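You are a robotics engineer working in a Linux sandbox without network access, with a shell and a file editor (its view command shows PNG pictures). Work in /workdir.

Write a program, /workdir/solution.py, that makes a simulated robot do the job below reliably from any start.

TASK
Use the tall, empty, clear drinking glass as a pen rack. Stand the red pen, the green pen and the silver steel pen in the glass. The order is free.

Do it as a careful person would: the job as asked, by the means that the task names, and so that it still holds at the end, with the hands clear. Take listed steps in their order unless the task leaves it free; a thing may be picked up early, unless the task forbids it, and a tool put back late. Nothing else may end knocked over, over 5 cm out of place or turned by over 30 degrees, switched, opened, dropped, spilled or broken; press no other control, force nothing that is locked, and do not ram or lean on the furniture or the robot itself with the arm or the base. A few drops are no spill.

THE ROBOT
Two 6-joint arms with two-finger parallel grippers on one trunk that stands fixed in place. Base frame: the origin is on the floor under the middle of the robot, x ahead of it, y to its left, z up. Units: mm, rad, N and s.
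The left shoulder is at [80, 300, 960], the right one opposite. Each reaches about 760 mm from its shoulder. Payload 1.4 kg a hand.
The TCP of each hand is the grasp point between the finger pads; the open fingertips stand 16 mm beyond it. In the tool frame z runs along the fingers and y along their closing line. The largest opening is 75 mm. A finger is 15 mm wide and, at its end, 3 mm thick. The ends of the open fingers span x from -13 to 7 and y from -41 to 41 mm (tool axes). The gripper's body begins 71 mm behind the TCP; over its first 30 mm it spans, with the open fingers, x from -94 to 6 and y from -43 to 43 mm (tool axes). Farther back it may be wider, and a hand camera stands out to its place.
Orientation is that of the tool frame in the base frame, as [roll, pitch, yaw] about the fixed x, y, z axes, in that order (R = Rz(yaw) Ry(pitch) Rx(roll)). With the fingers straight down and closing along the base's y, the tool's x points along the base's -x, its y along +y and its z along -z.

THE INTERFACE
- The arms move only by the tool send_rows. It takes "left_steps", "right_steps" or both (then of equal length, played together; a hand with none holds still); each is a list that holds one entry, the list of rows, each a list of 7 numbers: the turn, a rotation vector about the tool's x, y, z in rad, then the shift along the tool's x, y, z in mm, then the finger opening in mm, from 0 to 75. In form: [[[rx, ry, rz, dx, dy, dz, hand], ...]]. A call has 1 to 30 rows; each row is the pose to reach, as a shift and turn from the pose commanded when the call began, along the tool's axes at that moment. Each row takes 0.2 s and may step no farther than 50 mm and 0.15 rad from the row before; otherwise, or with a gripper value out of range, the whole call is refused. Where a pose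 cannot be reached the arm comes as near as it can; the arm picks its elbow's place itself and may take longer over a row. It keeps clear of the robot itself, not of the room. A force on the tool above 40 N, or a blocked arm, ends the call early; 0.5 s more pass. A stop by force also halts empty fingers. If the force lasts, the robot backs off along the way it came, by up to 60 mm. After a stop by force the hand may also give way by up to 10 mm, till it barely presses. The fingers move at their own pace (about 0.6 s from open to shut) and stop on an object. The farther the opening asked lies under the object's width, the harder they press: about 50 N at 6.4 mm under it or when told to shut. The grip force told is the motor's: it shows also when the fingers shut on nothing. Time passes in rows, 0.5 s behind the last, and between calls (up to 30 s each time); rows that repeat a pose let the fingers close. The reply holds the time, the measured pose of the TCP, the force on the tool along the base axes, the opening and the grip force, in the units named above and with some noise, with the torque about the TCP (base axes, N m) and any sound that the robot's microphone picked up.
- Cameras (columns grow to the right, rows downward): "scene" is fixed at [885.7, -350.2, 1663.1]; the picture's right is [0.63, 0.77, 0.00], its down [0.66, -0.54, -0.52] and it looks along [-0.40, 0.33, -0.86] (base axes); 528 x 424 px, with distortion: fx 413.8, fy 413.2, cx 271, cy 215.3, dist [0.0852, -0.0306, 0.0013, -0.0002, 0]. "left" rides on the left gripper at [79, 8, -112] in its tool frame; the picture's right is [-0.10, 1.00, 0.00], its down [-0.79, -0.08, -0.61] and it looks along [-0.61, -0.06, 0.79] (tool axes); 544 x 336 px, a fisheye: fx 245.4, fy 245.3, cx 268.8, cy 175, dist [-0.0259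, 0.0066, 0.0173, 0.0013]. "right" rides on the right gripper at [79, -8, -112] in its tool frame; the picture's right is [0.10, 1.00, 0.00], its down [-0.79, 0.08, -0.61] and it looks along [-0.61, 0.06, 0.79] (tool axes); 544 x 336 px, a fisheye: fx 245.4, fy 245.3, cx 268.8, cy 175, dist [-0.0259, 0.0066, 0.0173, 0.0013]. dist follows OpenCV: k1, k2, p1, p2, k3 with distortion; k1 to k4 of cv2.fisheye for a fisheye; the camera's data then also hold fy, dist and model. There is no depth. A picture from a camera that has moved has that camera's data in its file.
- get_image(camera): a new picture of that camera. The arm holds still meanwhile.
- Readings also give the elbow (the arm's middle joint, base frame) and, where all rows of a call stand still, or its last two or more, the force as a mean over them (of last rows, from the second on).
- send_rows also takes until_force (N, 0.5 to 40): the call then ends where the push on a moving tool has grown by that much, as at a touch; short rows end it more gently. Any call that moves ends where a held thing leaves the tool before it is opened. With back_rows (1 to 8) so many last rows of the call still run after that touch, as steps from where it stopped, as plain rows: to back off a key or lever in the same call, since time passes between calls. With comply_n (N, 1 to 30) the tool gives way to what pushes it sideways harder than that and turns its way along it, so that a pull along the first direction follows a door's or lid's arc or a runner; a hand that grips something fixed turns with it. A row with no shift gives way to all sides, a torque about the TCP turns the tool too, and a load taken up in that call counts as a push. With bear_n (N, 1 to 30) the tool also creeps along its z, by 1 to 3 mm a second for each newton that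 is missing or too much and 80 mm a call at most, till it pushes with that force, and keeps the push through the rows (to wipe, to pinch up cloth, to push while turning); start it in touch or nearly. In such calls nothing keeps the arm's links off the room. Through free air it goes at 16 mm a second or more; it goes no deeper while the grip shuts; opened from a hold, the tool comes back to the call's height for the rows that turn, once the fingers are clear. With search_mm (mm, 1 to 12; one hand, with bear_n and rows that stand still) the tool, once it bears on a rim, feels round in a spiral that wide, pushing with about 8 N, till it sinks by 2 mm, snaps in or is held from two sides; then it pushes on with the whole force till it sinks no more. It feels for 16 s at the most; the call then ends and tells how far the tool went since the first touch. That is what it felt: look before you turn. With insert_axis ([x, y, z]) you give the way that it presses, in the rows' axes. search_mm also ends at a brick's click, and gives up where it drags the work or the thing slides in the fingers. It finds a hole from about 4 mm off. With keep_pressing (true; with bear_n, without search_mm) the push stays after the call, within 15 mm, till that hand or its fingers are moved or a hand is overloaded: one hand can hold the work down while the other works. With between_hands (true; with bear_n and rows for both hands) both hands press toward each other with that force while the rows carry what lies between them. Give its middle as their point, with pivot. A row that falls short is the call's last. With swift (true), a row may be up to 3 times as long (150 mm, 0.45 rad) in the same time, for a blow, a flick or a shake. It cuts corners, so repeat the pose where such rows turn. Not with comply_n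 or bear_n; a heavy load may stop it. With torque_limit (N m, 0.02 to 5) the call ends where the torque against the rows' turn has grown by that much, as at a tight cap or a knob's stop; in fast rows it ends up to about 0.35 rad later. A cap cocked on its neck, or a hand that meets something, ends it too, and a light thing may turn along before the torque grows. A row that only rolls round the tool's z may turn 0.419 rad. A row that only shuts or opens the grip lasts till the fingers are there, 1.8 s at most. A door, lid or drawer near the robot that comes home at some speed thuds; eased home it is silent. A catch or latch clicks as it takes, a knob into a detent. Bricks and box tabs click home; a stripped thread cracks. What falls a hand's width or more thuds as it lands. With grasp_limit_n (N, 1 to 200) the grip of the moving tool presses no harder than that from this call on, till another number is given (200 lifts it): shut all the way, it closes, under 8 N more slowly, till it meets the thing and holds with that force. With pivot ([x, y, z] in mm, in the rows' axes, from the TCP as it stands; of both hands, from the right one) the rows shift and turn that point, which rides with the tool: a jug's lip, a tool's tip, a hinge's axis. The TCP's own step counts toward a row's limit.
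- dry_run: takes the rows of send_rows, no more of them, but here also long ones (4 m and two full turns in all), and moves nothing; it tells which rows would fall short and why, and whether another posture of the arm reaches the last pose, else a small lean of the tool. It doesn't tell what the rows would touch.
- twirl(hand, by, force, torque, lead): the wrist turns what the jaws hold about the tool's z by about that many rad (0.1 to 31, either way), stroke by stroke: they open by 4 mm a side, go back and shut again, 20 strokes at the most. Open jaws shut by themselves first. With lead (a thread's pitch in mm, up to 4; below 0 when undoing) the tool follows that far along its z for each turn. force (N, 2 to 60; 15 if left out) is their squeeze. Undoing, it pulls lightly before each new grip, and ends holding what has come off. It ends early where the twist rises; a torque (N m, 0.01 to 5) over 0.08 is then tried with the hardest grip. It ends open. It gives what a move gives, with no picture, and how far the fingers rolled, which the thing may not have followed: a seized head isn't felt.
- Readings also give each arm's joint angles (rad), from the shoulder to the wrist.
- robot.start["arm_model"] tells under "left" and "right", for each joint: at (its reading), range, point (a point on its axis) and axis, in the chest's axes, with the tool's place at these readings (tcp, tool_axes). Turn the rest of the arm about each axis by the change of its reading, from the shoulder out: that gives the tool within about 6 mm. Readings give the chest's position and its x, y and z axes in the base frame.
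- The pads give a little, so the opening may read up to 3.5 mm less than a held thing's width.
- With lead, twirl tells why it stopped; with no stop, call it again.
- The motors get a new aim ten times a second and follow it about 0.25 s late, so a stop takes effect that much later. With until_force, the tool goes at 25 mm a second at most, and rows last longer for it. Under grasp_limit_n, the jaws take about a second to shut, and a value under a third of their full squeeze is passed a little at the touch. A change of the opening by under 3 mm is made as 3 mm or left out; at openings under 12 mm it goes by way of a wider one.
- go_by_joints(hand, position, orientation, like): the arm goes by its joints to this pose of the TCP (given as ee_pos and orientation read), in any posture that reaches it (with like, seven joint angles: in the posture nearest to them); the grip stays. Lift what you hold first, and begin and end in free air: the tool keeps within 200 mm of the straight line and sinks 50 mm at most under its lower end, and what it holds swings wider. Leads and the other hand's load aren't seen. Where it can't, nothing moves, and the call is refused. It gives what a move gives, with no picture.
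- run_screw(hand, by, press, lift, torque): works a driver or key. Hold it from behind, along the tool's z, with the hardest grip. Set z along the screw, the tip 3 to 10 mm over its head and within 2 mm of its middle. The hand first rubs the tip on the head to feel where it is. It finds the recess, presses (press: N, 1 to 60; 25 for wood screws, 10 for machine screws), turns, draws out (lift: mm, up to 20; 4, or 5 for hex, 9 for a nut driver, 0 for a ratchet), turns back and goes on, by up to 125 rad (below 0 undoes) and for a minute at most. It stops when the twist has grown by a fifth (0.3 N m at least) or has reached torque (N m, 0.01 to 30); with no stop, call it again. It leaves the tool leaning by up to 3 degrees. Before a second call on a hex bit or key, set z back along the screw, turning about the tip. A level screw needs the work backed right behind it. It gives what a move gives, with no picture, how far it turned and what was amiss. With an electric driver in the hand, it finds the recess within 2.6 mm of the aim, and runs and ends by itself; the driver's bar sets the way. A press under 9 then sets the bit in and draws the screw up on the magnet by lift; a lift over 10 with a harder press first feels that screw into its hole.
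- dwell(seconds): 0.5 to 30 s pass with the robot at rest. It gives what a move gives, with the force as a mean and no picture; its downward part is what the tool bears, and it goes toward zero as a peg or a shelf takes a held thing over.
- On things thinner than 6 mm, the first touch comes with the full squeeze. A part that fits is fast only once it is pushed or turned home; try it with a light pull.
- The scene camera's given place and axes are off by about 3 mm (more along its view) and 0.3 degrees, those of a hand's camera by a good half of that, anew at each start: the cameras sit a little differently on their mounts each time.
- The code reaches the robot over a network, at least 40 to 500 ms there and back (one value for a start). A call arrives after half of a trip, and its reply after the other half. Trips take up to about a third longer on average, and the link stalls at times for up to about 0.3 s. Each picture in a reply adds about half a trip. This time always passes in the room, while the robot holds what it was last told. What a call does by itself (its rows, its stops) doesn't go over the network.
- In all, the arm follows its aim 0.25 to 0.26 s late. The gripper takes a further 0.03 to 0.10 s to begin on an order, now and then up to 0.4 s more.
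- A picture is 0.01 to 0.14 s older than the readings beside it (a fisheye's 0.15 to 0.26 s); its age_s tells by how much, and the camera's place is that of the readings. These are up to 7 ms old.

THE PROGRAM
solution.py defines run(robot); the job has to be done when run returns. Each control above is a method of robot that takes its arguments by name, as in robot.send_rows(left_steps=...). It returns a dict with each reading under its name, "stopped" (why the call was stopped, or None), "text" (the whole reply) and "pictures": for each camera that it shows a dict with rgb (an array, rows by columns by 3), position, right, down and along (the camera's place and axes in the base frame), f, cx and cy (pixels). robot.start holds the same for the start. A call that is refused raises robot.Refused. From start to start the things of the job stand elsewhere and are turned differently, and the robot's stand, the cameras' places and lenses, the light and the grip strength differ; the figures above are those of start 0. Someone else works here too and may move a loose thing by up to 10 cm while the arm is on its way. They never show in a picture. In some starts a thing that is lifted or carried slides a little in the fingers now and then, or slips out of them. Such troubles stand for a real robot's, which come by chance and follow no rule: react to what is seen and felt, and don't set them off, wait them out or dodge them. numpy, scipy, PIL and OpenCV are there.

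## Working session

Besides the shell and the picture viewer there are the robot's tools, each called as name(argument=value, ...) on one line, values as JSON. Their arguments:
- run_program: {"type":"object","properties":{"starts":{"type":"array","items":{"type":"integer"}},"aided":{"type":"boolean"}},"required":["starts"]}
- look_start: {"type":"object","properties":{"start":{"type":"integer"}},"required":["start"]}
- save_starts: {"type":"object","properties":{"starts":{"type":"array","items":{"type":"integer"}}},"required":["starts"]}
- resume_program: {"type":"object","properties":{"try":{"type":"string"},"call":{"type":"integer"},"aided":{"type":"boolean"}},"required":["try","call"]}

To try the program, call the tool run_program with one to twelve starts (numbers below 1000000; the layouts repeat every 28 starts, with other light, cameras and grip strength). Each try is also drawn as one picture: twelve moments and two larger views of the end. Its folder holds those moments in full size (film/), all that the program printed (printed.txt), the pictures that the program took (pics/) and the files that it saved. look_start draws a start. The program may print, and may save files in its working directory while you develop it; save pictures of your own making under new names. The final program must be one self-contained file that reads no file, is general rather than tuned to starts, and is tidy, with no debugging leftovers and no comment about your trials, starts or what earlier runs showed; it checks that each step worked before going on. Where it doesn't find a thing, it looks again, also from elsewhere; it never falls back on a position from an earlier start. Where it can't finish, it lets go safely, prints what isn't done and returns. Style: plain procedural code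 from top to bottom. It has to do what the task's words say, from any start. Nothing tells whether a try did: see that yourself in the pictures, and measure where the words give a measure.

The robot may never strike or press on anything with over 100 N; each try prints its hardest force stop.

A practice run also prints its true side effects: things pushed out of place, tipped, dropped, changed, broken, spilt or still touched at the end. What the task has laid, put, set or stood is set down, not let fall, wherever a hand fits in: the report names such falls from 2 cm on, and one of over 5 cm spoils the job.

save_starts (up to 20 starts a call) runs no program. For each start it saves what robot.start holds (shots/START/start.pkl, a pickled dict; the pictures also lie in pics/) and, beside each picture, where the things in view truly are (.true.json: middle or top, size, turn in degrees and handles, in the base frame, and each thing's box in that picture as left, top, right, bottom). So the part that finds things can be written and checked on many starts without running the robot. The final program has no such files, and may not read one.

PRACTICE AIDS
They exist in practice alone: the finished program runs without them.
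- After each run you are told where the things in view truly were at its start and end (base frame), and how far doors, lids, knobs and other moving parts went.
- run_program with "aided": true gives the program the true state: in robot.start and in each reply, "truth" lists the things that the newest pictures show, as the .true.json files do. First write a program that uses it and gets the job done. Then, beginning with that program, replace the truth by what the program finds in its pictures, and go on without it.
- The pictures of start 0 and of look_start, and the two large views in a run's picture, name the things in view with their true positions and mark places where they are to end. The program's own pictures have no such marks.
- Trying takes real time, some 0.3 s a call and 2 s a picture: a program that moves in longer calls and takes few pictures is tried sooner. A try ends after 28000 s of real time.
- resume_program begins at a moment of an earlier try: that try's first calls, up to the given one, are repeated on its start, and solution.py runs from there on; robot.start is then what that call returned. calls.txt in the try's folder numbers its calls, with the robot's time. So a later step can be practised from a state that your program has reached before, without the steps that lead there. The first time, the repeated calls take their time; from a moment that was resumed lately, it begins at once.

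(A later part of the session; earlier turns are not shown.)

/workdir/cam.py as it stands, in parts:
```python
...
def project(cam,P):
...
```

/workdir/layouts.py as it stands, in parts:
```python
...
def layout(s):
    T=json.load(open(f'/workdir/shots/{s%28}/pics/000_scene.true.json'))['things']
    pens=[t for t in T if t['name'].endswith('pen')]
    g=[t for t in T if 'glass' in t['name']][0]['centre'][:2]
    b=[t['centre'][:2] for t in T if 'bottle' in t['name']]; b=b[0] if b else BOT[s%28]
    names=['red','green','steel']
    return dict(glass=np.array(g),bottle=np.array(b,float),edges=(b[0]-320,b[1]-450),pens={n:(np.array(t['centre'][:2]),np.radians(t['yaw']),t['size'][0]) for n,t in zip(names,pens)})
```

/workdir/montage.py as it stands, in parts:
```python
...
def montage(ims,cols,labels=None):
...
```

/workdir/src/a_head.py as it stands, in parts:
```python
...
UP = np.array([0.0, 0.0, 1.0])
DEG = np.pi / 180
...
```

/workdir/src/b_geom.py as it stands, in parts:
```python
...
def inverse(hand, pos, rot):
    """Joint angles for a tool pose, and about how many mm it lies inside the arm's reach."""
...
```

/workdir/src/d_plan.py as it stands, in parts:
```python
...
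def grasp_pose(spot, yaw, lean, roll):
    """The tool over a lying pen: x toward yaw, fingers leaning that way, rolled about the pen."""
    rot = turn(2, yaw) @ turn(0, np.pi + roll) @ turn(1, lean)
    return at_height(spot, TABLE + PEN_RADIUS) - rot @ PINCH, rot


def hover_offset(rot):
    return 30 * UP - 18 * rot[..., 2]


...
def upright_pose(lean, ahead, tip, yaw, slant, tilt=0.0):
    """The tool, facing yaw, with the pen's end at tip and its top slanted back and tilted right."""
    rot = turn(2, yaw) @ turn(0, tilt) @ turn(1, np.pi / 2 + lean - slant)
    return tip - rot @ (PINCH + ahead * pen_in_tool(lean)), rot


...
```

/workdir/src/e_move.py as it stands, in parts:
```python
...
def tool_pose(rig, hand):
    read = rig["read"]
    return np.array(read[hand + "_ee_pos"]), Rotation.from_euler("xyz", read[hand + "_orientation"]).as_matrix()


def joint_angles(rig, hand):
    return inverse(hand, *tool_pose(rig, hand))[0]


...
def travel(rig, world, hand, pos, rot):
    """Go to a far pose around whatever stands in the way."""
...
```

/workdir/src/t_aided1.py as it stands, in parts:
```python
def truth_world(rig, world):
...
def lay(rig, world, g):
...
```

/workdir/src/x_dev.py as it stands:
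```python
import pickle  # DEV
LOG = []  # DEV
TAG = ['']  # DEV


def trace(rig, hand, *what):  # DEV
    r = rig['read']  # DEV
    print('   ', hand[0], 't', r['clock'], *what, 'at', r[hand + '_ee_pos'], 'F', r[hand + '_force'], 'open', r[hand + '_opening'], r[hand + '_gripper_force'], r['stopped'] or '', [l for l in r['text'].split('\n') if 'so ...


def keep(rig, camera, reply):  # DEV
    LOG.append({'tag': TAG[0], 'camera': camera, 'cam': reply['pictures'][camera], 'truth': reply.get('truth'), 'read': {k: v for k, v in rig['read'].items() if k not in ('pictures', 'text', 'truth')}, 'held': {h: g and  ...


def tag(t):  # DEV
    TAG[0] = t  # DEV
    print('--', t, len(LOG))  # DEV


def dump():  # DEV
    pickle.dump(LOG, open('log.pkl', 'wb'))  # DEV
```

View /workdir/tmp/m1.png

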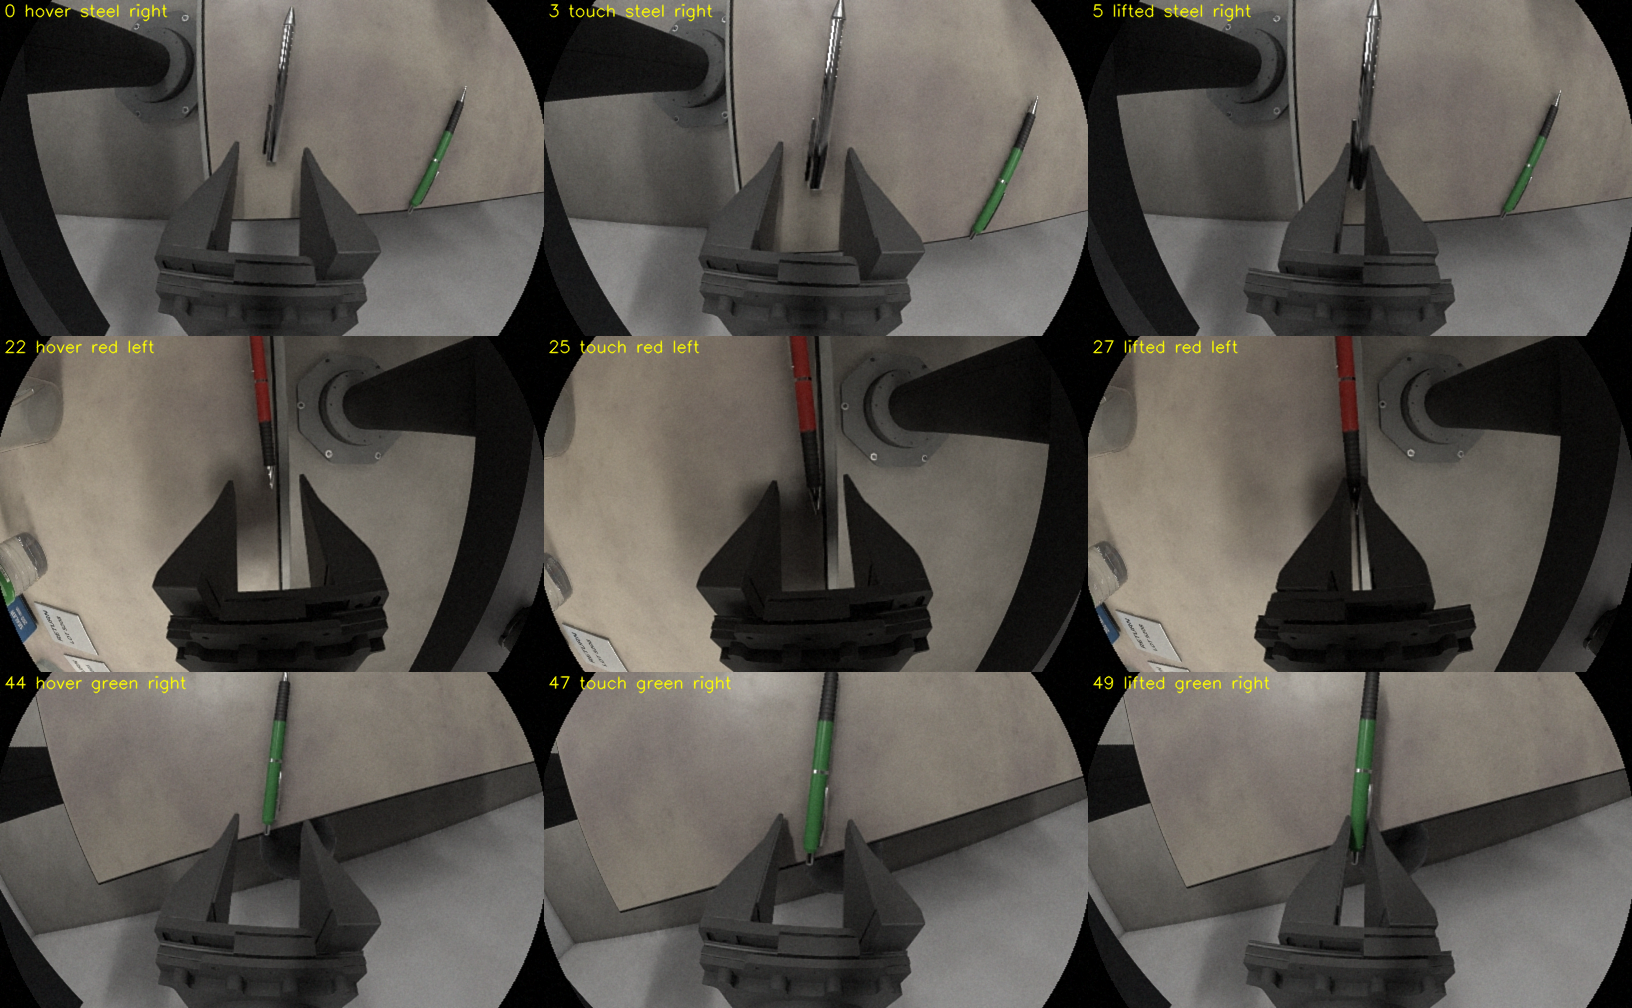

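```bash
cd /workdir; python3 - <<'E'
import sys,pickle,re
from cam import *; from montage import montage
L=pickle.load(open(f'runs/004_start2/log.pkl','rb'))
ims=[];lab=[]
for i,e in enumerate(L):
    if re.search('above|half|bottom|back',e['tag']) and 'red' not in e['tag']:
        c=e['cam']; p=project(c,np.array([591,42,880.]))
        if e['held'].get(e['camera']) or (e['tag'].startswith('back') and e['camera']=='right'): p=np.array([272,120]); s=1
        else: s=2
        im=cv2.getRectSubPix(c['rgb'][...,::-1].copy(),(260//s,330//s),tuple(map(float,p))); ims.append(cv2.resize(im,(260,330),interpolation=cv2.INTER_CUBIC)); lab.append(f"{i} {e['tag']} {e['camera']}")
cv2.imwrite('tmp/m1.png',montage(ims,6,lab))
E
sed -n 4,42p runs/004_start2/printed.txt | cut -c1-140
```

```text
    l t 2.5 follow 7 [-0.1 -1.4 -0.8] {} at [309.9, 398.6, 959.2] F [1.7, -0.1, -0.3] open 75.1 0.0  
    r t 7.4 follow 21 [-1.1 -1.4 -2.4] {} at [408.0, -180.7, 839.4] F [0.3, -1.0, 0.5] open 40.0 0.1  
    r t 8.2 follow 1 [-1.  -0.  -2.1] {} at [408.1, -179.3, 839.7] F [0.4, -0.7, -1.8] open 40.0 0.0  
-- hover steel 0
    r t 9.6 follow 2 [6.  0.9 8.1] {} at [415.9, -172.3, 819.0] F [0.0, -1.0, 2.4] open 40.0 0.1  
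-- low steel 2
    r t 12.1 follow 10 [-0.6  0.1 19. ] {'until_force': 7} at [409.3, -173.1, 799.9] F [-0.6, -0.2, -0.3] open 40.0 0.1 stopped in row 9 (ri
touch dz [-0.6  0.1  5. ]
-- touch steel 3
    r t 14.1 follow 4 [-0.1  0.5  0. ] {} at [409.2, -172.6, 799.9] F [-1.8, -0.8, 0.3] open 11.1 54.9  
-- shut steel 4
    r t 15.5 follow 3 [-2.9  0.7 -6.2] {} at [406.2, -178.6, 835.6] F [0.1, 0.0, -3.5] open 11.1 54.8  
-- lifted steel 5
    r t 22.6 follow 30 [-4.9 -1.   6.2] {} at [536.3, 8.9, 1072.9] F [-2.0, -1.6, 0.2] open 11.1 55.5  
    r t 23.9 follow 3 [-6.1 -1.9  5.3] {} at [572.4, 32.0, 1045.9] F [-7.3, -4.6, -2.6] open 11.1 55.0  
    r t 24.7 follow 1 [0.3 1.2 0.4] {} at [578.8, 35.1, 1041.0] F [-4.7, -3.1, -0.8] open 11.1 55.1  
    l t 27.8 follow 12 [ 1.6  4.4 -0.1] {} at [482.4, 209.2, 1069.9] F [-7.1, 1.0, -5.0] open 75.1 0.1  
-- above steel 7
    r t 30.3 follow 7 [ 3.7  3.8 10.1] {} at [582.2, 37.7, 960.7] F [-0.4, -0.3, 2.6] open 11.1 55.2  
    r t 31.1 follow 1 [ 0.6  0.5 -0.7] {} at [579.1, 34.4, 949.9] F [-0.8, 1.2, 1.6] open 11.1 54.8  
-- half steel 10
    r t 32.9 follow 3 [-0.2  0.9  0.3] {} at [578.3, 34.8, 915.9] F [-0.4, -0.1, 2.1] open 11.1 55.0  
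    r t 34.9 follow 7 [4.3 1.5 9.8] {'until_force': 5} at [582.8, 35.4, 900.4] F [-0.3, -0.1, 4.6] open 11.1 55.4  
tip z 794.8087884950804
-- bottom steel 13
    r t 37.2 follow 3 [0.4 0.2 0.9] {} at [583.2, 35.6, 901.3] F [0.7, 0.8, 2.5] open 26.2 0.0  
-- released steel 16
    r t 39.6 follow 6 [  0.3  -1.5 -17.8] {} at [536.1, 3.6, 934.0] F [5.4, 3.3, -2.0] open 26.2 0.0  
-- back steel 19
    l t 43.2 follow 12 [ 0.5 -1.8 -1.6] {} at [310.5, 398.2, 958.4] F [5.5, 0.2, 1.9] open 75.1 0.0  
    r t 48.2 follow 21 [-4.8 -3.2 -0.9] {} at [305.2, -403.2, 959.1] F [3.4, -0.8, 0.5] open 26.2 0.2  
truth [([367.0, 69.0, 785.0], 93.0, 0), ([574.0, -183.0, 785.0], 67.0, 0), ([590.0, 43.0, 844.0], -121.0, 62)] [589.  41.]
{'name': 'red', 'hand': 'left', 'yaw': np.float64(4.76474885794452), 'lean': np.float64(0.3490658503988659), 'roll': np.float64(0.0), 'ahead
    l t 53.9 follow 23 [4.2 3.7 2.3] {} at [368.1, 131.4, 844.1] F [1.5, 0.9, 0.6] open 40.0 0.1  
    l t 54.7 follow 1 [0.6 0.1 0.6] {} at [364.5, 127.8, 842.4] F [-1.3, 1.2, 0.9] open 40.0 0.1  
-- hover red 22
    l t 56.3 follow 3 [ 0.5 -2.1  1.1] {} at [364.7, 119.4, 812.0] F [1.5, 0.7, 1.9] open 40.0 0.0  
-- low red 24
    l t 58.2 follow 8 [-0.8 -1.5 22.8] {'until_force': 7} at [363.4, 120.0, 803.7] F [0.7, 1.1, -0.1] open 40.0 0.1 stopped in row 5 (left h
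```

View /workdir/tmp/m1.png

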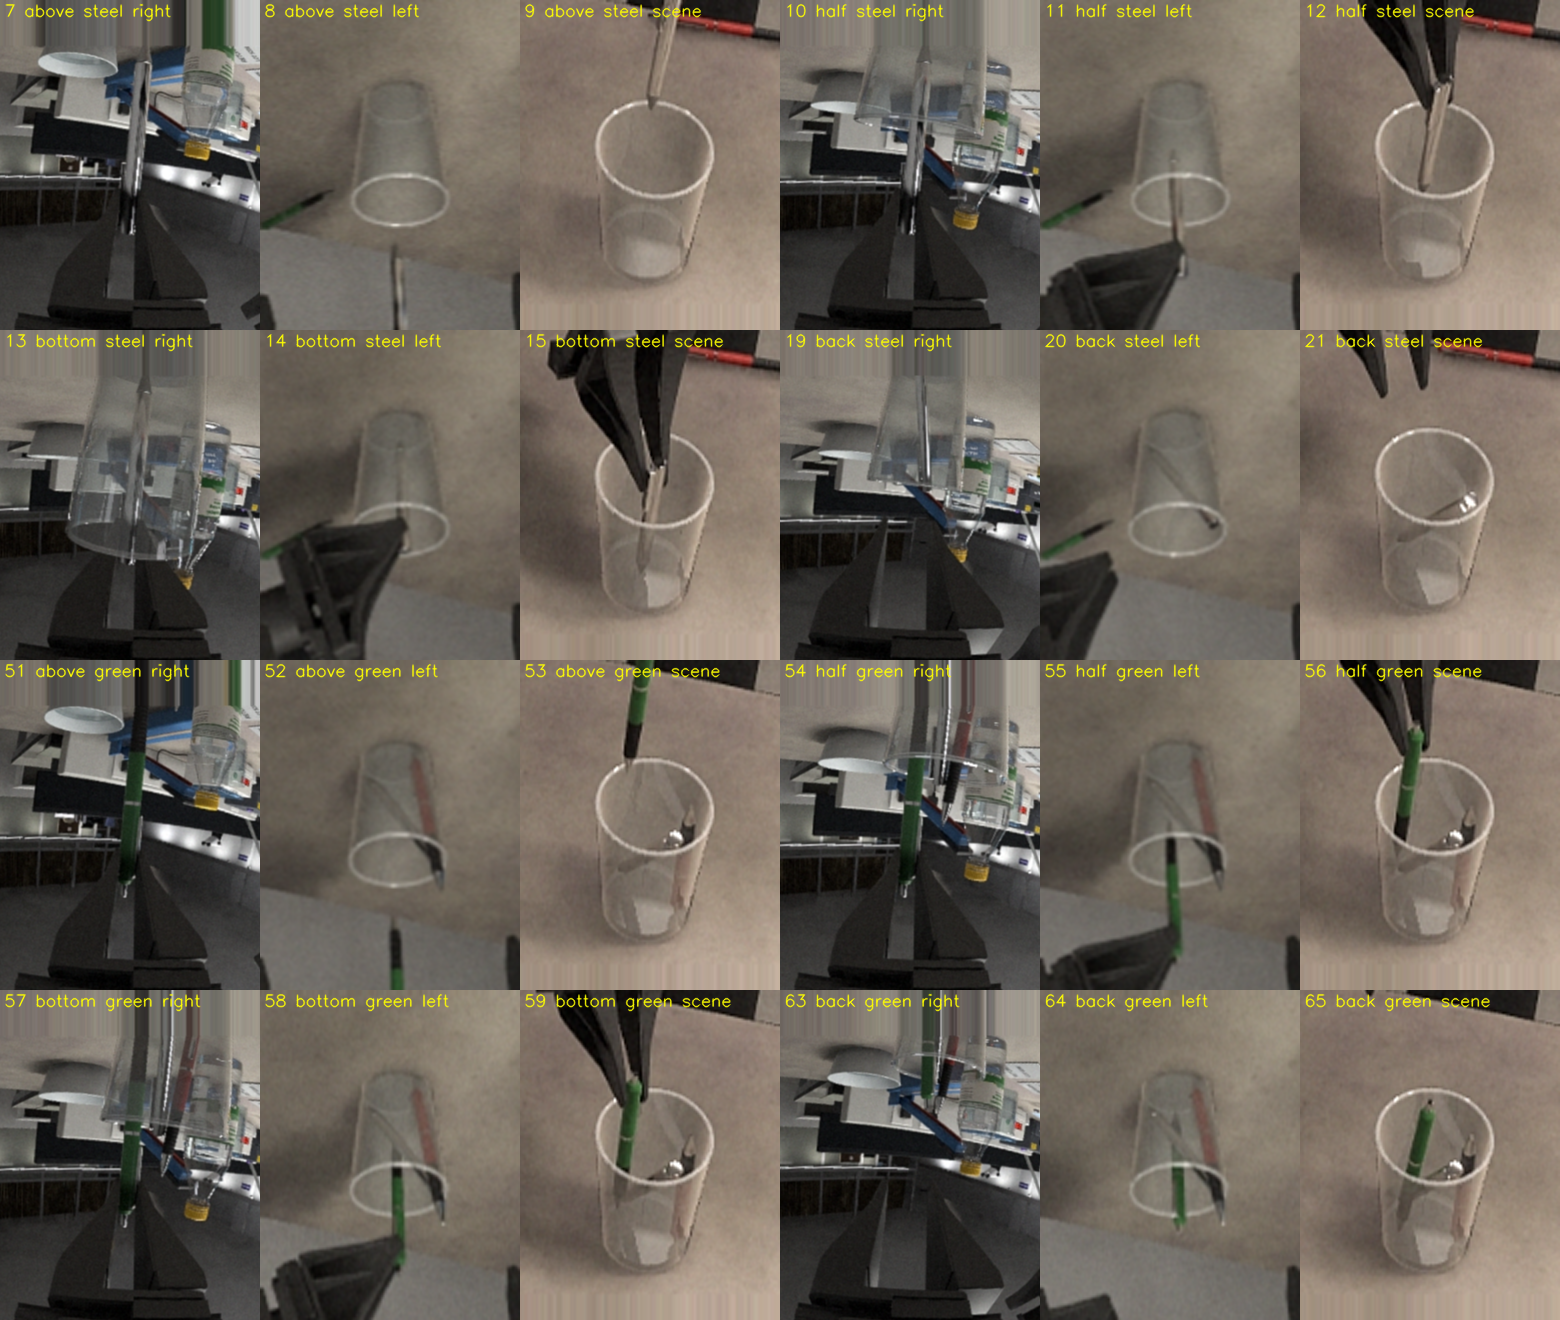

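```bash
cd /workdir/src; cat > t_sysid.py <<'E'
def raw(rig, hand, d, n=1):
    pos, rot = tool_pose(rig, hand)
    rows = [[0, 0, 0] + list(rot.T @ d * (k + 1) / n) + [rig["grip"][hand]] for k in range(n)]
    q0 = joint_angles(rig, hand)
    rig["read"] = rig["robot"].send_rows(**{hand + "_steps": [rows]})
    want = inverse(hand, pos + d, rot)[0] - q0
    print('cmd', d, 'got', (tool_pose(rig, hand)[0] - pos).round(1), 'z', tool_pose(rig, hand)[0][2], 'F', rig["read"][hand + "_force"], 'want', (want / DEG)[1:4].round(1), 'dq', ((joint_angles(rig, hand) - q0) / DEG)[1:4].round(1))


def run(robot):
    rig = {"robot": robot, "read": robot.start, "grip": {"left": 30.0, "right": 30.0}, "held": {"left": None, "right": None}}
    world = {"standing": {}, "bottle": None}
    truth_world(rig, world)
    hand = "right"
    pos, rot = upright_pose(20 * DEG, 120, np.array([660, -250, 935.]), 0.1, 0)
    travel(rig, world, hand, pos, rot)
    raw(rig, hand, 20 * UP, 2)
    for k in range(7): raw(rig, hand, -8 * UP)
    raw(rig, hand, 0 * UP, 10)
    for k in range(5): raw(rig, hand, 8 * UP)
    for k in range(3): raw(rig, hand, np.array([4., 0, 0]))
    for k in range(3): raw(rig, hand, np.array([-4., 0, 0]))
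    for k in range(3): raw(rig, hand, np.array([0, 4., 0]))
    for k in range(3): raw(rig, hand, np.array([0, -4., 0]))
    pos, rot = grasp_pose(np.array([480., -190]), 100 * DEG, 20 * DEG, 0)
    travel(rig, world, hand, pos + hover_offset(rot), rot)
    print('expected z', pos[2])
    raw(rig, hand, -20 * UP, 2)
    for k in range(9): raw(rig, hand, -6 * UP)
    for k in range(8): raw(rig, hand, 6 * UP)
    raw(rig, hand, 20 * UP, 2)
    p, r = tool_pose(rig, hand)
    rig["read"] = robot.send_rows(right_steps=[[[0, 0, 0, 0, 0, 0, 30]] * 15], bear_n=2, insert_axis=list(r.T @ -UP))
    print(rig["read"]["text"][:700])
    raw(rig, hand, 40 * UP, 3)
E
(cat a_head.py b_geom.py d_plan.py e_move.py x_dev.py; sed '/^def touch/,$d' t_aided1.py; cat t_sysid.py) > ../solution.py
```

```text
(no output)
```

run_program(starts=[15], aided=true)

```text
start 15: the program ran to its end; ended at 67 s after 50 calls; force stops 0; side effects: none; picture: runs/005_start15/film.png
truly, at the start (base frame, mm): pen middle [522.0, 167.0, 785.0], turned 115.0 degrees; drinking glass middle [649.0, -13.0, 838.0], turned 121.0 degrees; pen middle [464.0, -100.0, 785.0], turned -86.0 degrees; steel pen middle [409.0, 152.0, 785.0], turned -175.0 degrees; water bottle middle [670.0, 250.0, 886.0], turned -90.0 degrees; lid middle [670.0, 250.0, 990.0], turned -90.0 degrees; foil pouch middle [680.0, 380.0, 782.0], turned -95.0 degrees; foil pouch middle [680.0, 490.0, 782.0], turned -86.0 degrees; sponge middle [675.0, 615.0, 796.0]
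truly, at the end (base frame, mm): pen middle [522.0, 167.0, 785.0], turned 115.0 degrees; drinking glass middle [649.0, -13.0, 838.0], turned 121.0 degrees; pen middle [464.0, -100.0, 785.0], turned -86.0 degrees; steel pen middle [409.0, 152.0, 785.0], turned -175.0 degrees; water bottle middle [670.0, 250.0, 886.0], turned -90.0 degrees; lid middle [670.0, 250.0, 990.0], turned -90.0 degrees; foil pouch middle [680.0, 380.0, 782.0], turned -95.0 degrees; foil pouch middle [680.0, 490.0, 782.0], turned -86.0 degrees; sponge middle [675.0, 615.0, 796.0]
 [ 0.1 -0.1 -5.5] z 814.2 F [-3.2, -0.1, 2.3] want [ 0.6  0.4 -1. ] dq [ 0.6  0.3 -0.9]
cmd [-0. -0. -6.] got [-0.7  0.2 -7.1] z 807.1 F [0.2, 0.3, 2.1] want [ 0.6  0.4 -1. ] dq [ 0.6  0.7 -1.3]
cmd [-0. -0. -6.] got [-0.2 -0.3 -5. ] z 802.1 F [-1.3, 0.8, 2.4] want [ 0.6  0.3 -1. ] dq [ 0.5  0.3 -0.7]
cmd [-0. -0. -6.] got [ 1.   0.3 -3.5] z 798.6 F [0.3, -0.3, 3.9] want [ 0.7  0.3 -1. ] dq [ 0.5  0.  -0.7]
cmd [-0. -0. -6.] got [ 0.   0.3 -0.4] z 798.2 F [-1.6, 0.0, 5.5] want [ 0.7  0.3 -0.9] dq [ 0.   0.2 -0.2]
cmd [-0. -0. -6.] got [-0.1  1.  -0.2] z 798.0 F [-2.8, -1.1, 6.7] want [ 0.7  0.3 -0.9] dq [ 0.3 -0.1  0. ]
cmd [-0. -0. -6.] got [ 0.   0.4 -0.5] z 797.5 F [-2.9, -1.0, 9.2] want [ 0.7  0.3 -0.9] dq [ 0.1  0.2 -0.2]
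cmd [0. 0. 6.] got [ 0.  -0.3  0.5] z 798.0 F [-0.2, -1.5, 8.2] want [-0.7 -0.3  1. ] dq [-0.  -0.1  0.1]
cmd [0. 0. 6.] got [0.  0.  0.5] z 798.5 F [1.6, -0.5, 5.6] want [-0.7 -0.3  1. ] dq [-0.1 -0.   0.1]
cmd [0. 0. 6.] got [-0.5  0.3  0.4] z 798.9 F [-0.3, -1.1, 2.9] want [-0.7 -0.3  1. ] dq [-0.1  0.   0.1]
cmd [0. 0. 6.] got [-0.2 -0.1  0.6] z 799.5 F [5.3, -1.5, 0.0] want [-0.7 -0.3  1. ] dq [-0.  -0.1  0.2]
cmd [0. 0. 6.] got [-0.6  0.   0.5] z 800.0 F [3.3, -0.7, -2.4] want [-0.7 -0.3  1. ] dq [-0.1  0.   0.2]
cmd [0. 0. 6.] got [-4.4 -0.6  1.3] z 801.3 F [-2.0, 0.2, -1.9] want [-0.6 -0.3  1. ] dq [-0.3  0.1  1.2]
cmd [0. 0. 6.] got [-0.7  0.5  6. ] z 807.3 F [-0.6, -0.3, -2.0] want [-0.6 -0.3  1. ] dq [-0.6 -0.5  1.3]
cmd [0. 0. 6.] got [-0.7  0.   4.9] z 812.2 F [0.0, 0.3, -1.2] want [-0.6 -0.4  1. ] dq [-0.7 -0.   0.7]
cmd [ 0.  0. 20.] got [ 0.8  0.3 20.9] z 833.1 F [-0.6, 0.2, -1.2] want [-2.  -1.4  3.4] dq [-1.9 -1.8  3.6]
clock: 64.8
left_ee_pos: [396.9, 302.1, 884.8]
left_orientation: [3.136, -0.002, 3.14]
left_force: [0.0, 0.4, 0.0]
left_mean force: [-0.06, 0.14, 0.07]
left_torque: [0.01, 0.02, 0.03]
left_opening: 75.1
left_gripper_force: 0.1
left_joint angles: [-0.003, 0.468, 0.0, 1.627, 1.049, 1.576, -0.005]
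left_elbow: [199.0, 300.0, 1196.1]
right_ee_pos: [486.4, -198.8, 801.2]
right_orientation: [3.109, -0.356, 1.761]
right_force: [0.3, -0.6, 2.3]
right_mean force: [-0.23, -0.26, 2.09]
right_torque: [0.07, 0.07, 0.04]
right_opening: 30.2
right_gripper_force: 0.0
right_joint angles: [0.005, 0.855, 0.0, 1.442, 0.88, 1.215, 1.386]
right_elbow: [278.9, -298.9, 1132.9]
right joints allow a turn about the too
cmd [ 0.  0. 40.] got [-4.8  0.5 27.2] z 828.4 F [-1.7, -0.8, -2.8] want [-3.9 -2.8  6.7] dq [-2.5 -2.1  6.1]
```

```bash
cd /workdir; head -26 runs/005_start15/printed.txt | cut -c1-150
```

```text
truth [([522.0, 167.0, 785.0], 115.0, 0), ([464.0, -100.0, 785.0], -86.0, 0), ([409.0, 152.0, 785.0], -175.0, 0)] [649. -13.]
    r t 4.3 follow 15 [ -2.2  -1.3 -15.8] {} at [648.0, -252.3, 1042.8] F [-1.8, -0.2, -2.6] open 30.2 0.1  
cmd [ 0.  0. 20.] got [ 2.3  0.5 26. ] z 1068.8 F [-3.8, -0.7, -3.1] want [-0.3 -4.1  4.4] dq [-0.4 -4.4  3.6]
cmd [-0. -0. -8.] got [ 0.4  0.2 -2.4] z 1066.4 F [8.3, 0.6, 2.6] want [ 0.1  1.7 -1.8] dq [ 0.   0.7 -0.9]
cmd [-0. -0. -8.] got [-0.9 -0.4 -8.5] z 1057.9 F [6.2, 0.0, 2.8] want [ 0.1  1.7 -1.8] dq [ 0.   1.7 -1.4]
cmd [-0. -0. -8.] got [-0.1  0.3 -6.9] z 1051.0 F [5.9, 0.0, 2.0] want [ 0.1  1.6 -1.8] dq [-0.   1.8 -2. ]
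cmd [-0. -0. -8.] got [-0.3 -0.5 -6.5] z 1044.5 F [3.9, -0.1, 1.6] want [ 0.2  1.6 -1.7] dq [ 0.1  1.5 -1.6]
cmd [-0. -0. -8.] got [ 0.1  0.1 -4.2] z 1040.3 F [2.4, -0.3, 2.0] want [ 0.2  1.5 -1.7] dq [-0.   1.3 -1.7]
cmd [-0. -0. -8.] got [ 0.6 -0.5 -3.7] z 1036.6 F [1.3, -0.4, 2.3] want [ 0.3  1.4 -1.7] dq [ 0.1  1.2 -1.8]
cmd [-0. -0. -8.] got [-1.6  0.3 -8.6] z 1028.0 F [1.1, 0.0, 0.9] want [ 0.3  1.4 -1.7] dq [ 0.   1.8 -1.6]
cmd [0. 0. 0.] got [ 0.   0.  -0.3] z 1027.7 F [0.9, 0.4, 1.8] want [0. 0. 0.] dq [ 0.   0.1 -0.1]
cmd [0. 0. 8.] got [-0.5  0.1  0.4] z 1028.1 F [-5.5, -0.7, -2.5] want [-0.3 -1.4  1.7] dq [-0.  -0.4  0.7]
cmd [0. 0. 8.] got [ 1.5 -0.1  7.9] z 1036.0 F [-4.7, -0.7, -2.9] want [-0.3 -1.4  1.7] dq [-0.1 -1.6  1.4]
cmd [0. 0. 8.] got [0.4 0.6 6.7] z 1042.7 F [-2.3, 0.0, -1.9] want [-0.3 -1.5  1.7] dq [-0.  -1.7  1.9]
cmd [0. 0. 8.] got [0.  0.4 5.1] z 1047.8 F [-4.0, -0.8, -4.5] want [-0.2 -1.5  1.7] dq [-0.  -1.4  1.7]
cmd [0. 0. 8.] got [ 0.  -0.1  6.1] z 1053.9 F [-6.0, -0.7, -4.4] want [-0.2 -1.6  1.8] dq [-0.1 -1.5  1.7]
cmd [4. 0. 0.] got [ 2.3 -0.5  8.6] z 1062.5 F [-4.1, -0.1, -2.0] want [ 0.9 -1.3  0.4] dq [ 0.1 -1.4  0.6]
cmd [4. 0. 0.] got [4.1 0.5 4.3] z 1066.8 F [-5.8, -0.1, -2.0] want [ 0.9 -1.4  0.4] dq [ 0.7 -1.5  0.3]
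cmd [4. 0. 0.] got [ 4.   0.8 -0.8] z 1066.0 F [-11.0, -1.5, -2.7] want [ 0.9 -1.4  0.4] dq [ 1.  -1.2  0.3]
cmd [-4.  0.  0.] got [-0.1 -0.2  0.4] z 1066.4 F [4.0, -0.1, 1.5] want [-0.9  1.4 -0.4] dq [-0.  -0.   0.1]
cmd [-4.  0.  0.] got [ -4.4  -0.7 -13. ] z 1053.4 F [8.6, 0.8, 0.4] want [-0.9  1.4 -0.4] dq [-0.1  1.8 -0.1]
cmd [-4.  0.  0.] got [-4.9 -0.4  1.8] z 1055.2 F [4.5, 0.0, 0.4] want [-0.9  1.4 -0.4] dq [-1.2  1.3 -0.1]
cmd [0. 4. 0.] got [-0.5  3.  -0.4] z 1054.8 F [5.2, -0.2, 1.5] want [ 0.1 -0.1  0. ] dq [-0.1  0.2 -0.1]
cmd [0. 4. 0.] got [-0.4  4.2 -0.4] z 1054.4 F [1.1, 0.2, 0.3] want [ 0.1 -0.1  0. ] dq [-0.   0.1 -0.1]
cmd [0. 4. 0.] got [-0.6  4.4  0.2] z 1054.6 F [-0.1, -0.8, -1.1] want [ 0.1 -0.1  0. ] dq [-0.  0.  0.]
cmd [ 0. -4.  0.] got [ 0.5 -2.6  0. ] z 1054.6 F [3.6, 0.5, 1.8] want [-0.1  0.1 -0. ] dq [ 0.1 -0.1  0. ]
```

```bash
cd /workdir; python3 - <<'E'
import sys,pickle
from cam import *; from montage import montage; from layouts import layout
g=[];p=[]
for s in range(40):
    c=pickle.load(open(f'shots/{s}/start.pkl','rb'))['pictures']['scene']; L=layout(s)
    im=cv2.getRectSubPix(c['rgb'][...,::-1].copy(),(78,104),tuple(map(float,project(c,np.r_[L['glass'],845])))); g.append(cv2.resize(im,None,fx=2,fy=2,interpolation=cv2.INTER_CUBIC))
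    xy,yaw,ln=L['pens']['steel']; u=np.array([np.cos(yaw),np.sin(yaw)]); v=np.array([-u[1],u[0]])
    A,B=np.meshgrid(np.arange(-78,78.),np.arange(-26,26.)); P=xy+A[...,None]*u+B[...,None]*v
    m=project(c,np.concatenate([P,785+0*A[...,None]],-1)).astype(np.float32); p.append(cv2.remap(c['rgb'][...,::-1].copy(),m[...,0],m[...,1],cv2.INTER_CUBIC))
cv2.imwrite('tmp/m1.png',np.vstack([montage(g,10,list(range(40))),montage(p,10)]))
E
```

```text
(no output)
```

View /workdir/tmp/m1.png

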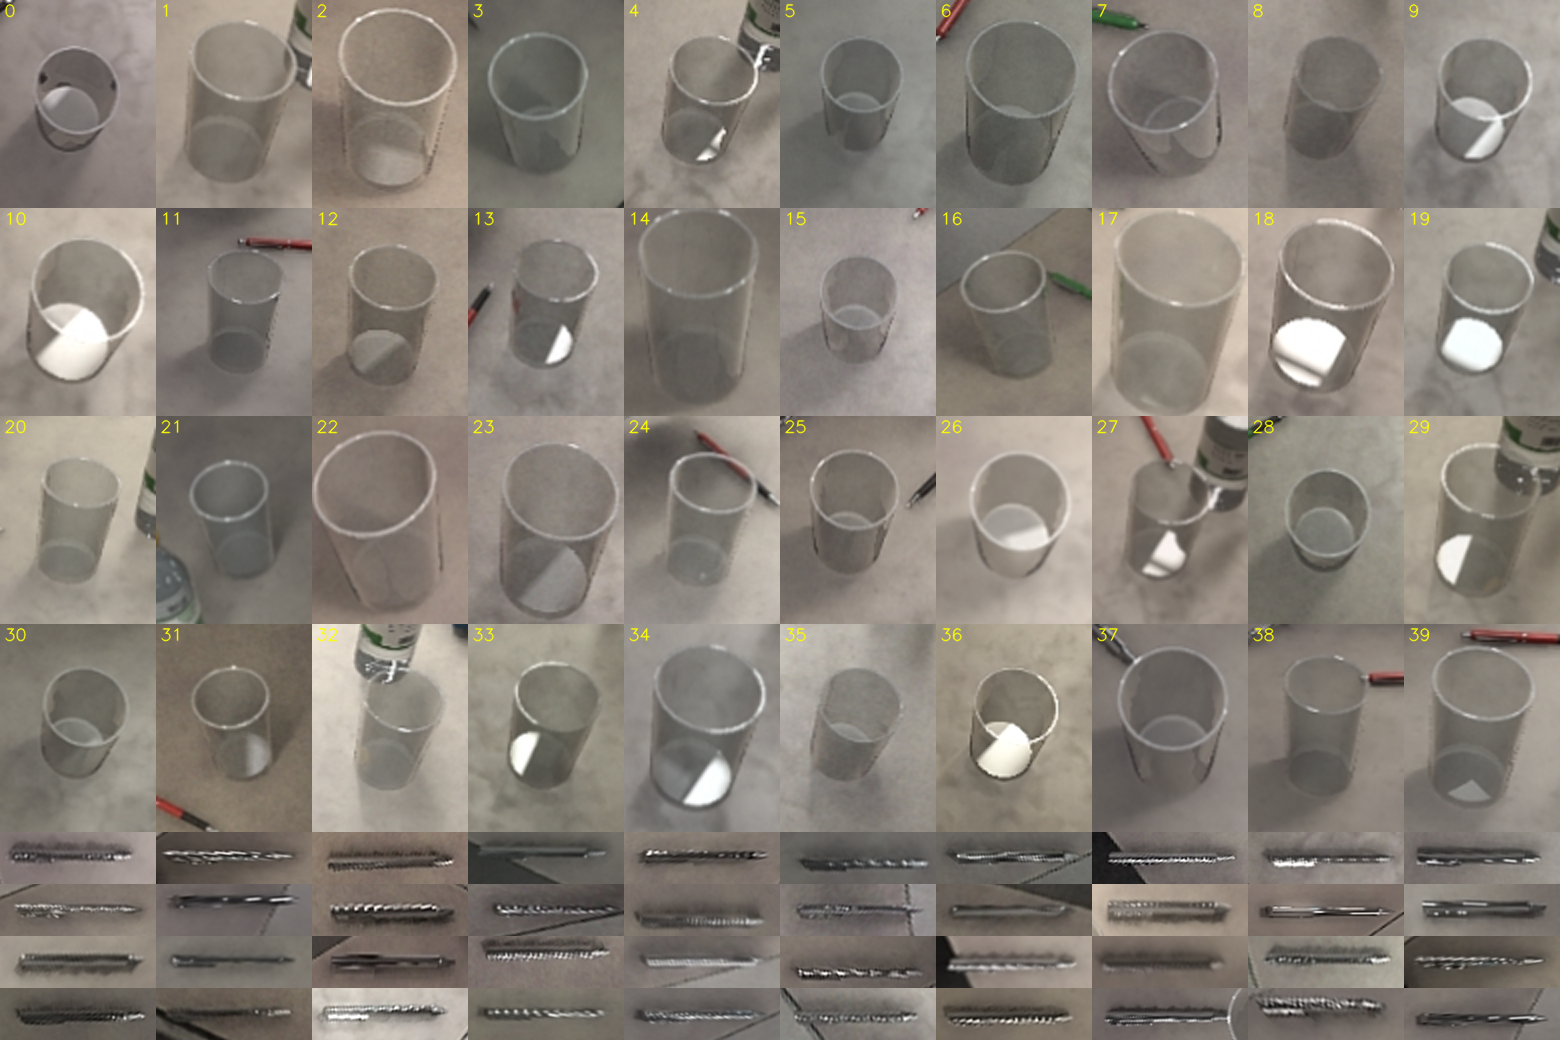

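```bash
cd /workdir; python3 - <<'E'
import sys,pickle
from cam import *; from montage import montage; from layouts import layout
L=pickle.load(open(f'runs/004_start2/log.pkl','rb')); lay=layout(2); p=[];lab=[]
for i,n in [(0,'steel'),(3,'steel'),(22,'red'),(25,'red'),(44,'green'),(47,'green'),(0,'green'),(23,'red'),(1,'green'),(1,'steel')]:
    c=L[i]['cam']; xy,yaw,ln=lay['pens'][n]; u=np.array([np.cos(yaw),np.sin(yaw)]); v=np.array([-u[1],u[0]])
    A,B=np.meshgrid(np.arange(-95,95.,.25),np.arange(-25,25.,.25)); P=xy+A[...,None]*u+B[...,None]*v
    m=project(c,np.concatenate([P,785+0*A[...,None]],-1)).astype(np.float32); im=cv2.remap(c['rgb'][...,::-1].copy(),m[...,0],m[...,1],cv2.INTER_CUBIC)
    im=(255*(im/255.)**0.7).astype(np.uint8)
    for a in range(-90,91,10):
        cv2.line(im,(int((a+95)*4),185),(int((a+95)*4),199),(0,255,255)); cv2.putText(im,str(a),(int((a+95)*4)-10,182),0,0.35,(0,255,255))
    p.append(im); lab.append(f"{i} {L[i]['tag']} {L[i]['camera']}")
cv2.imwrite('tmp/m1.png',montage(p,2,lab))
E
```

```text
(no output)
```

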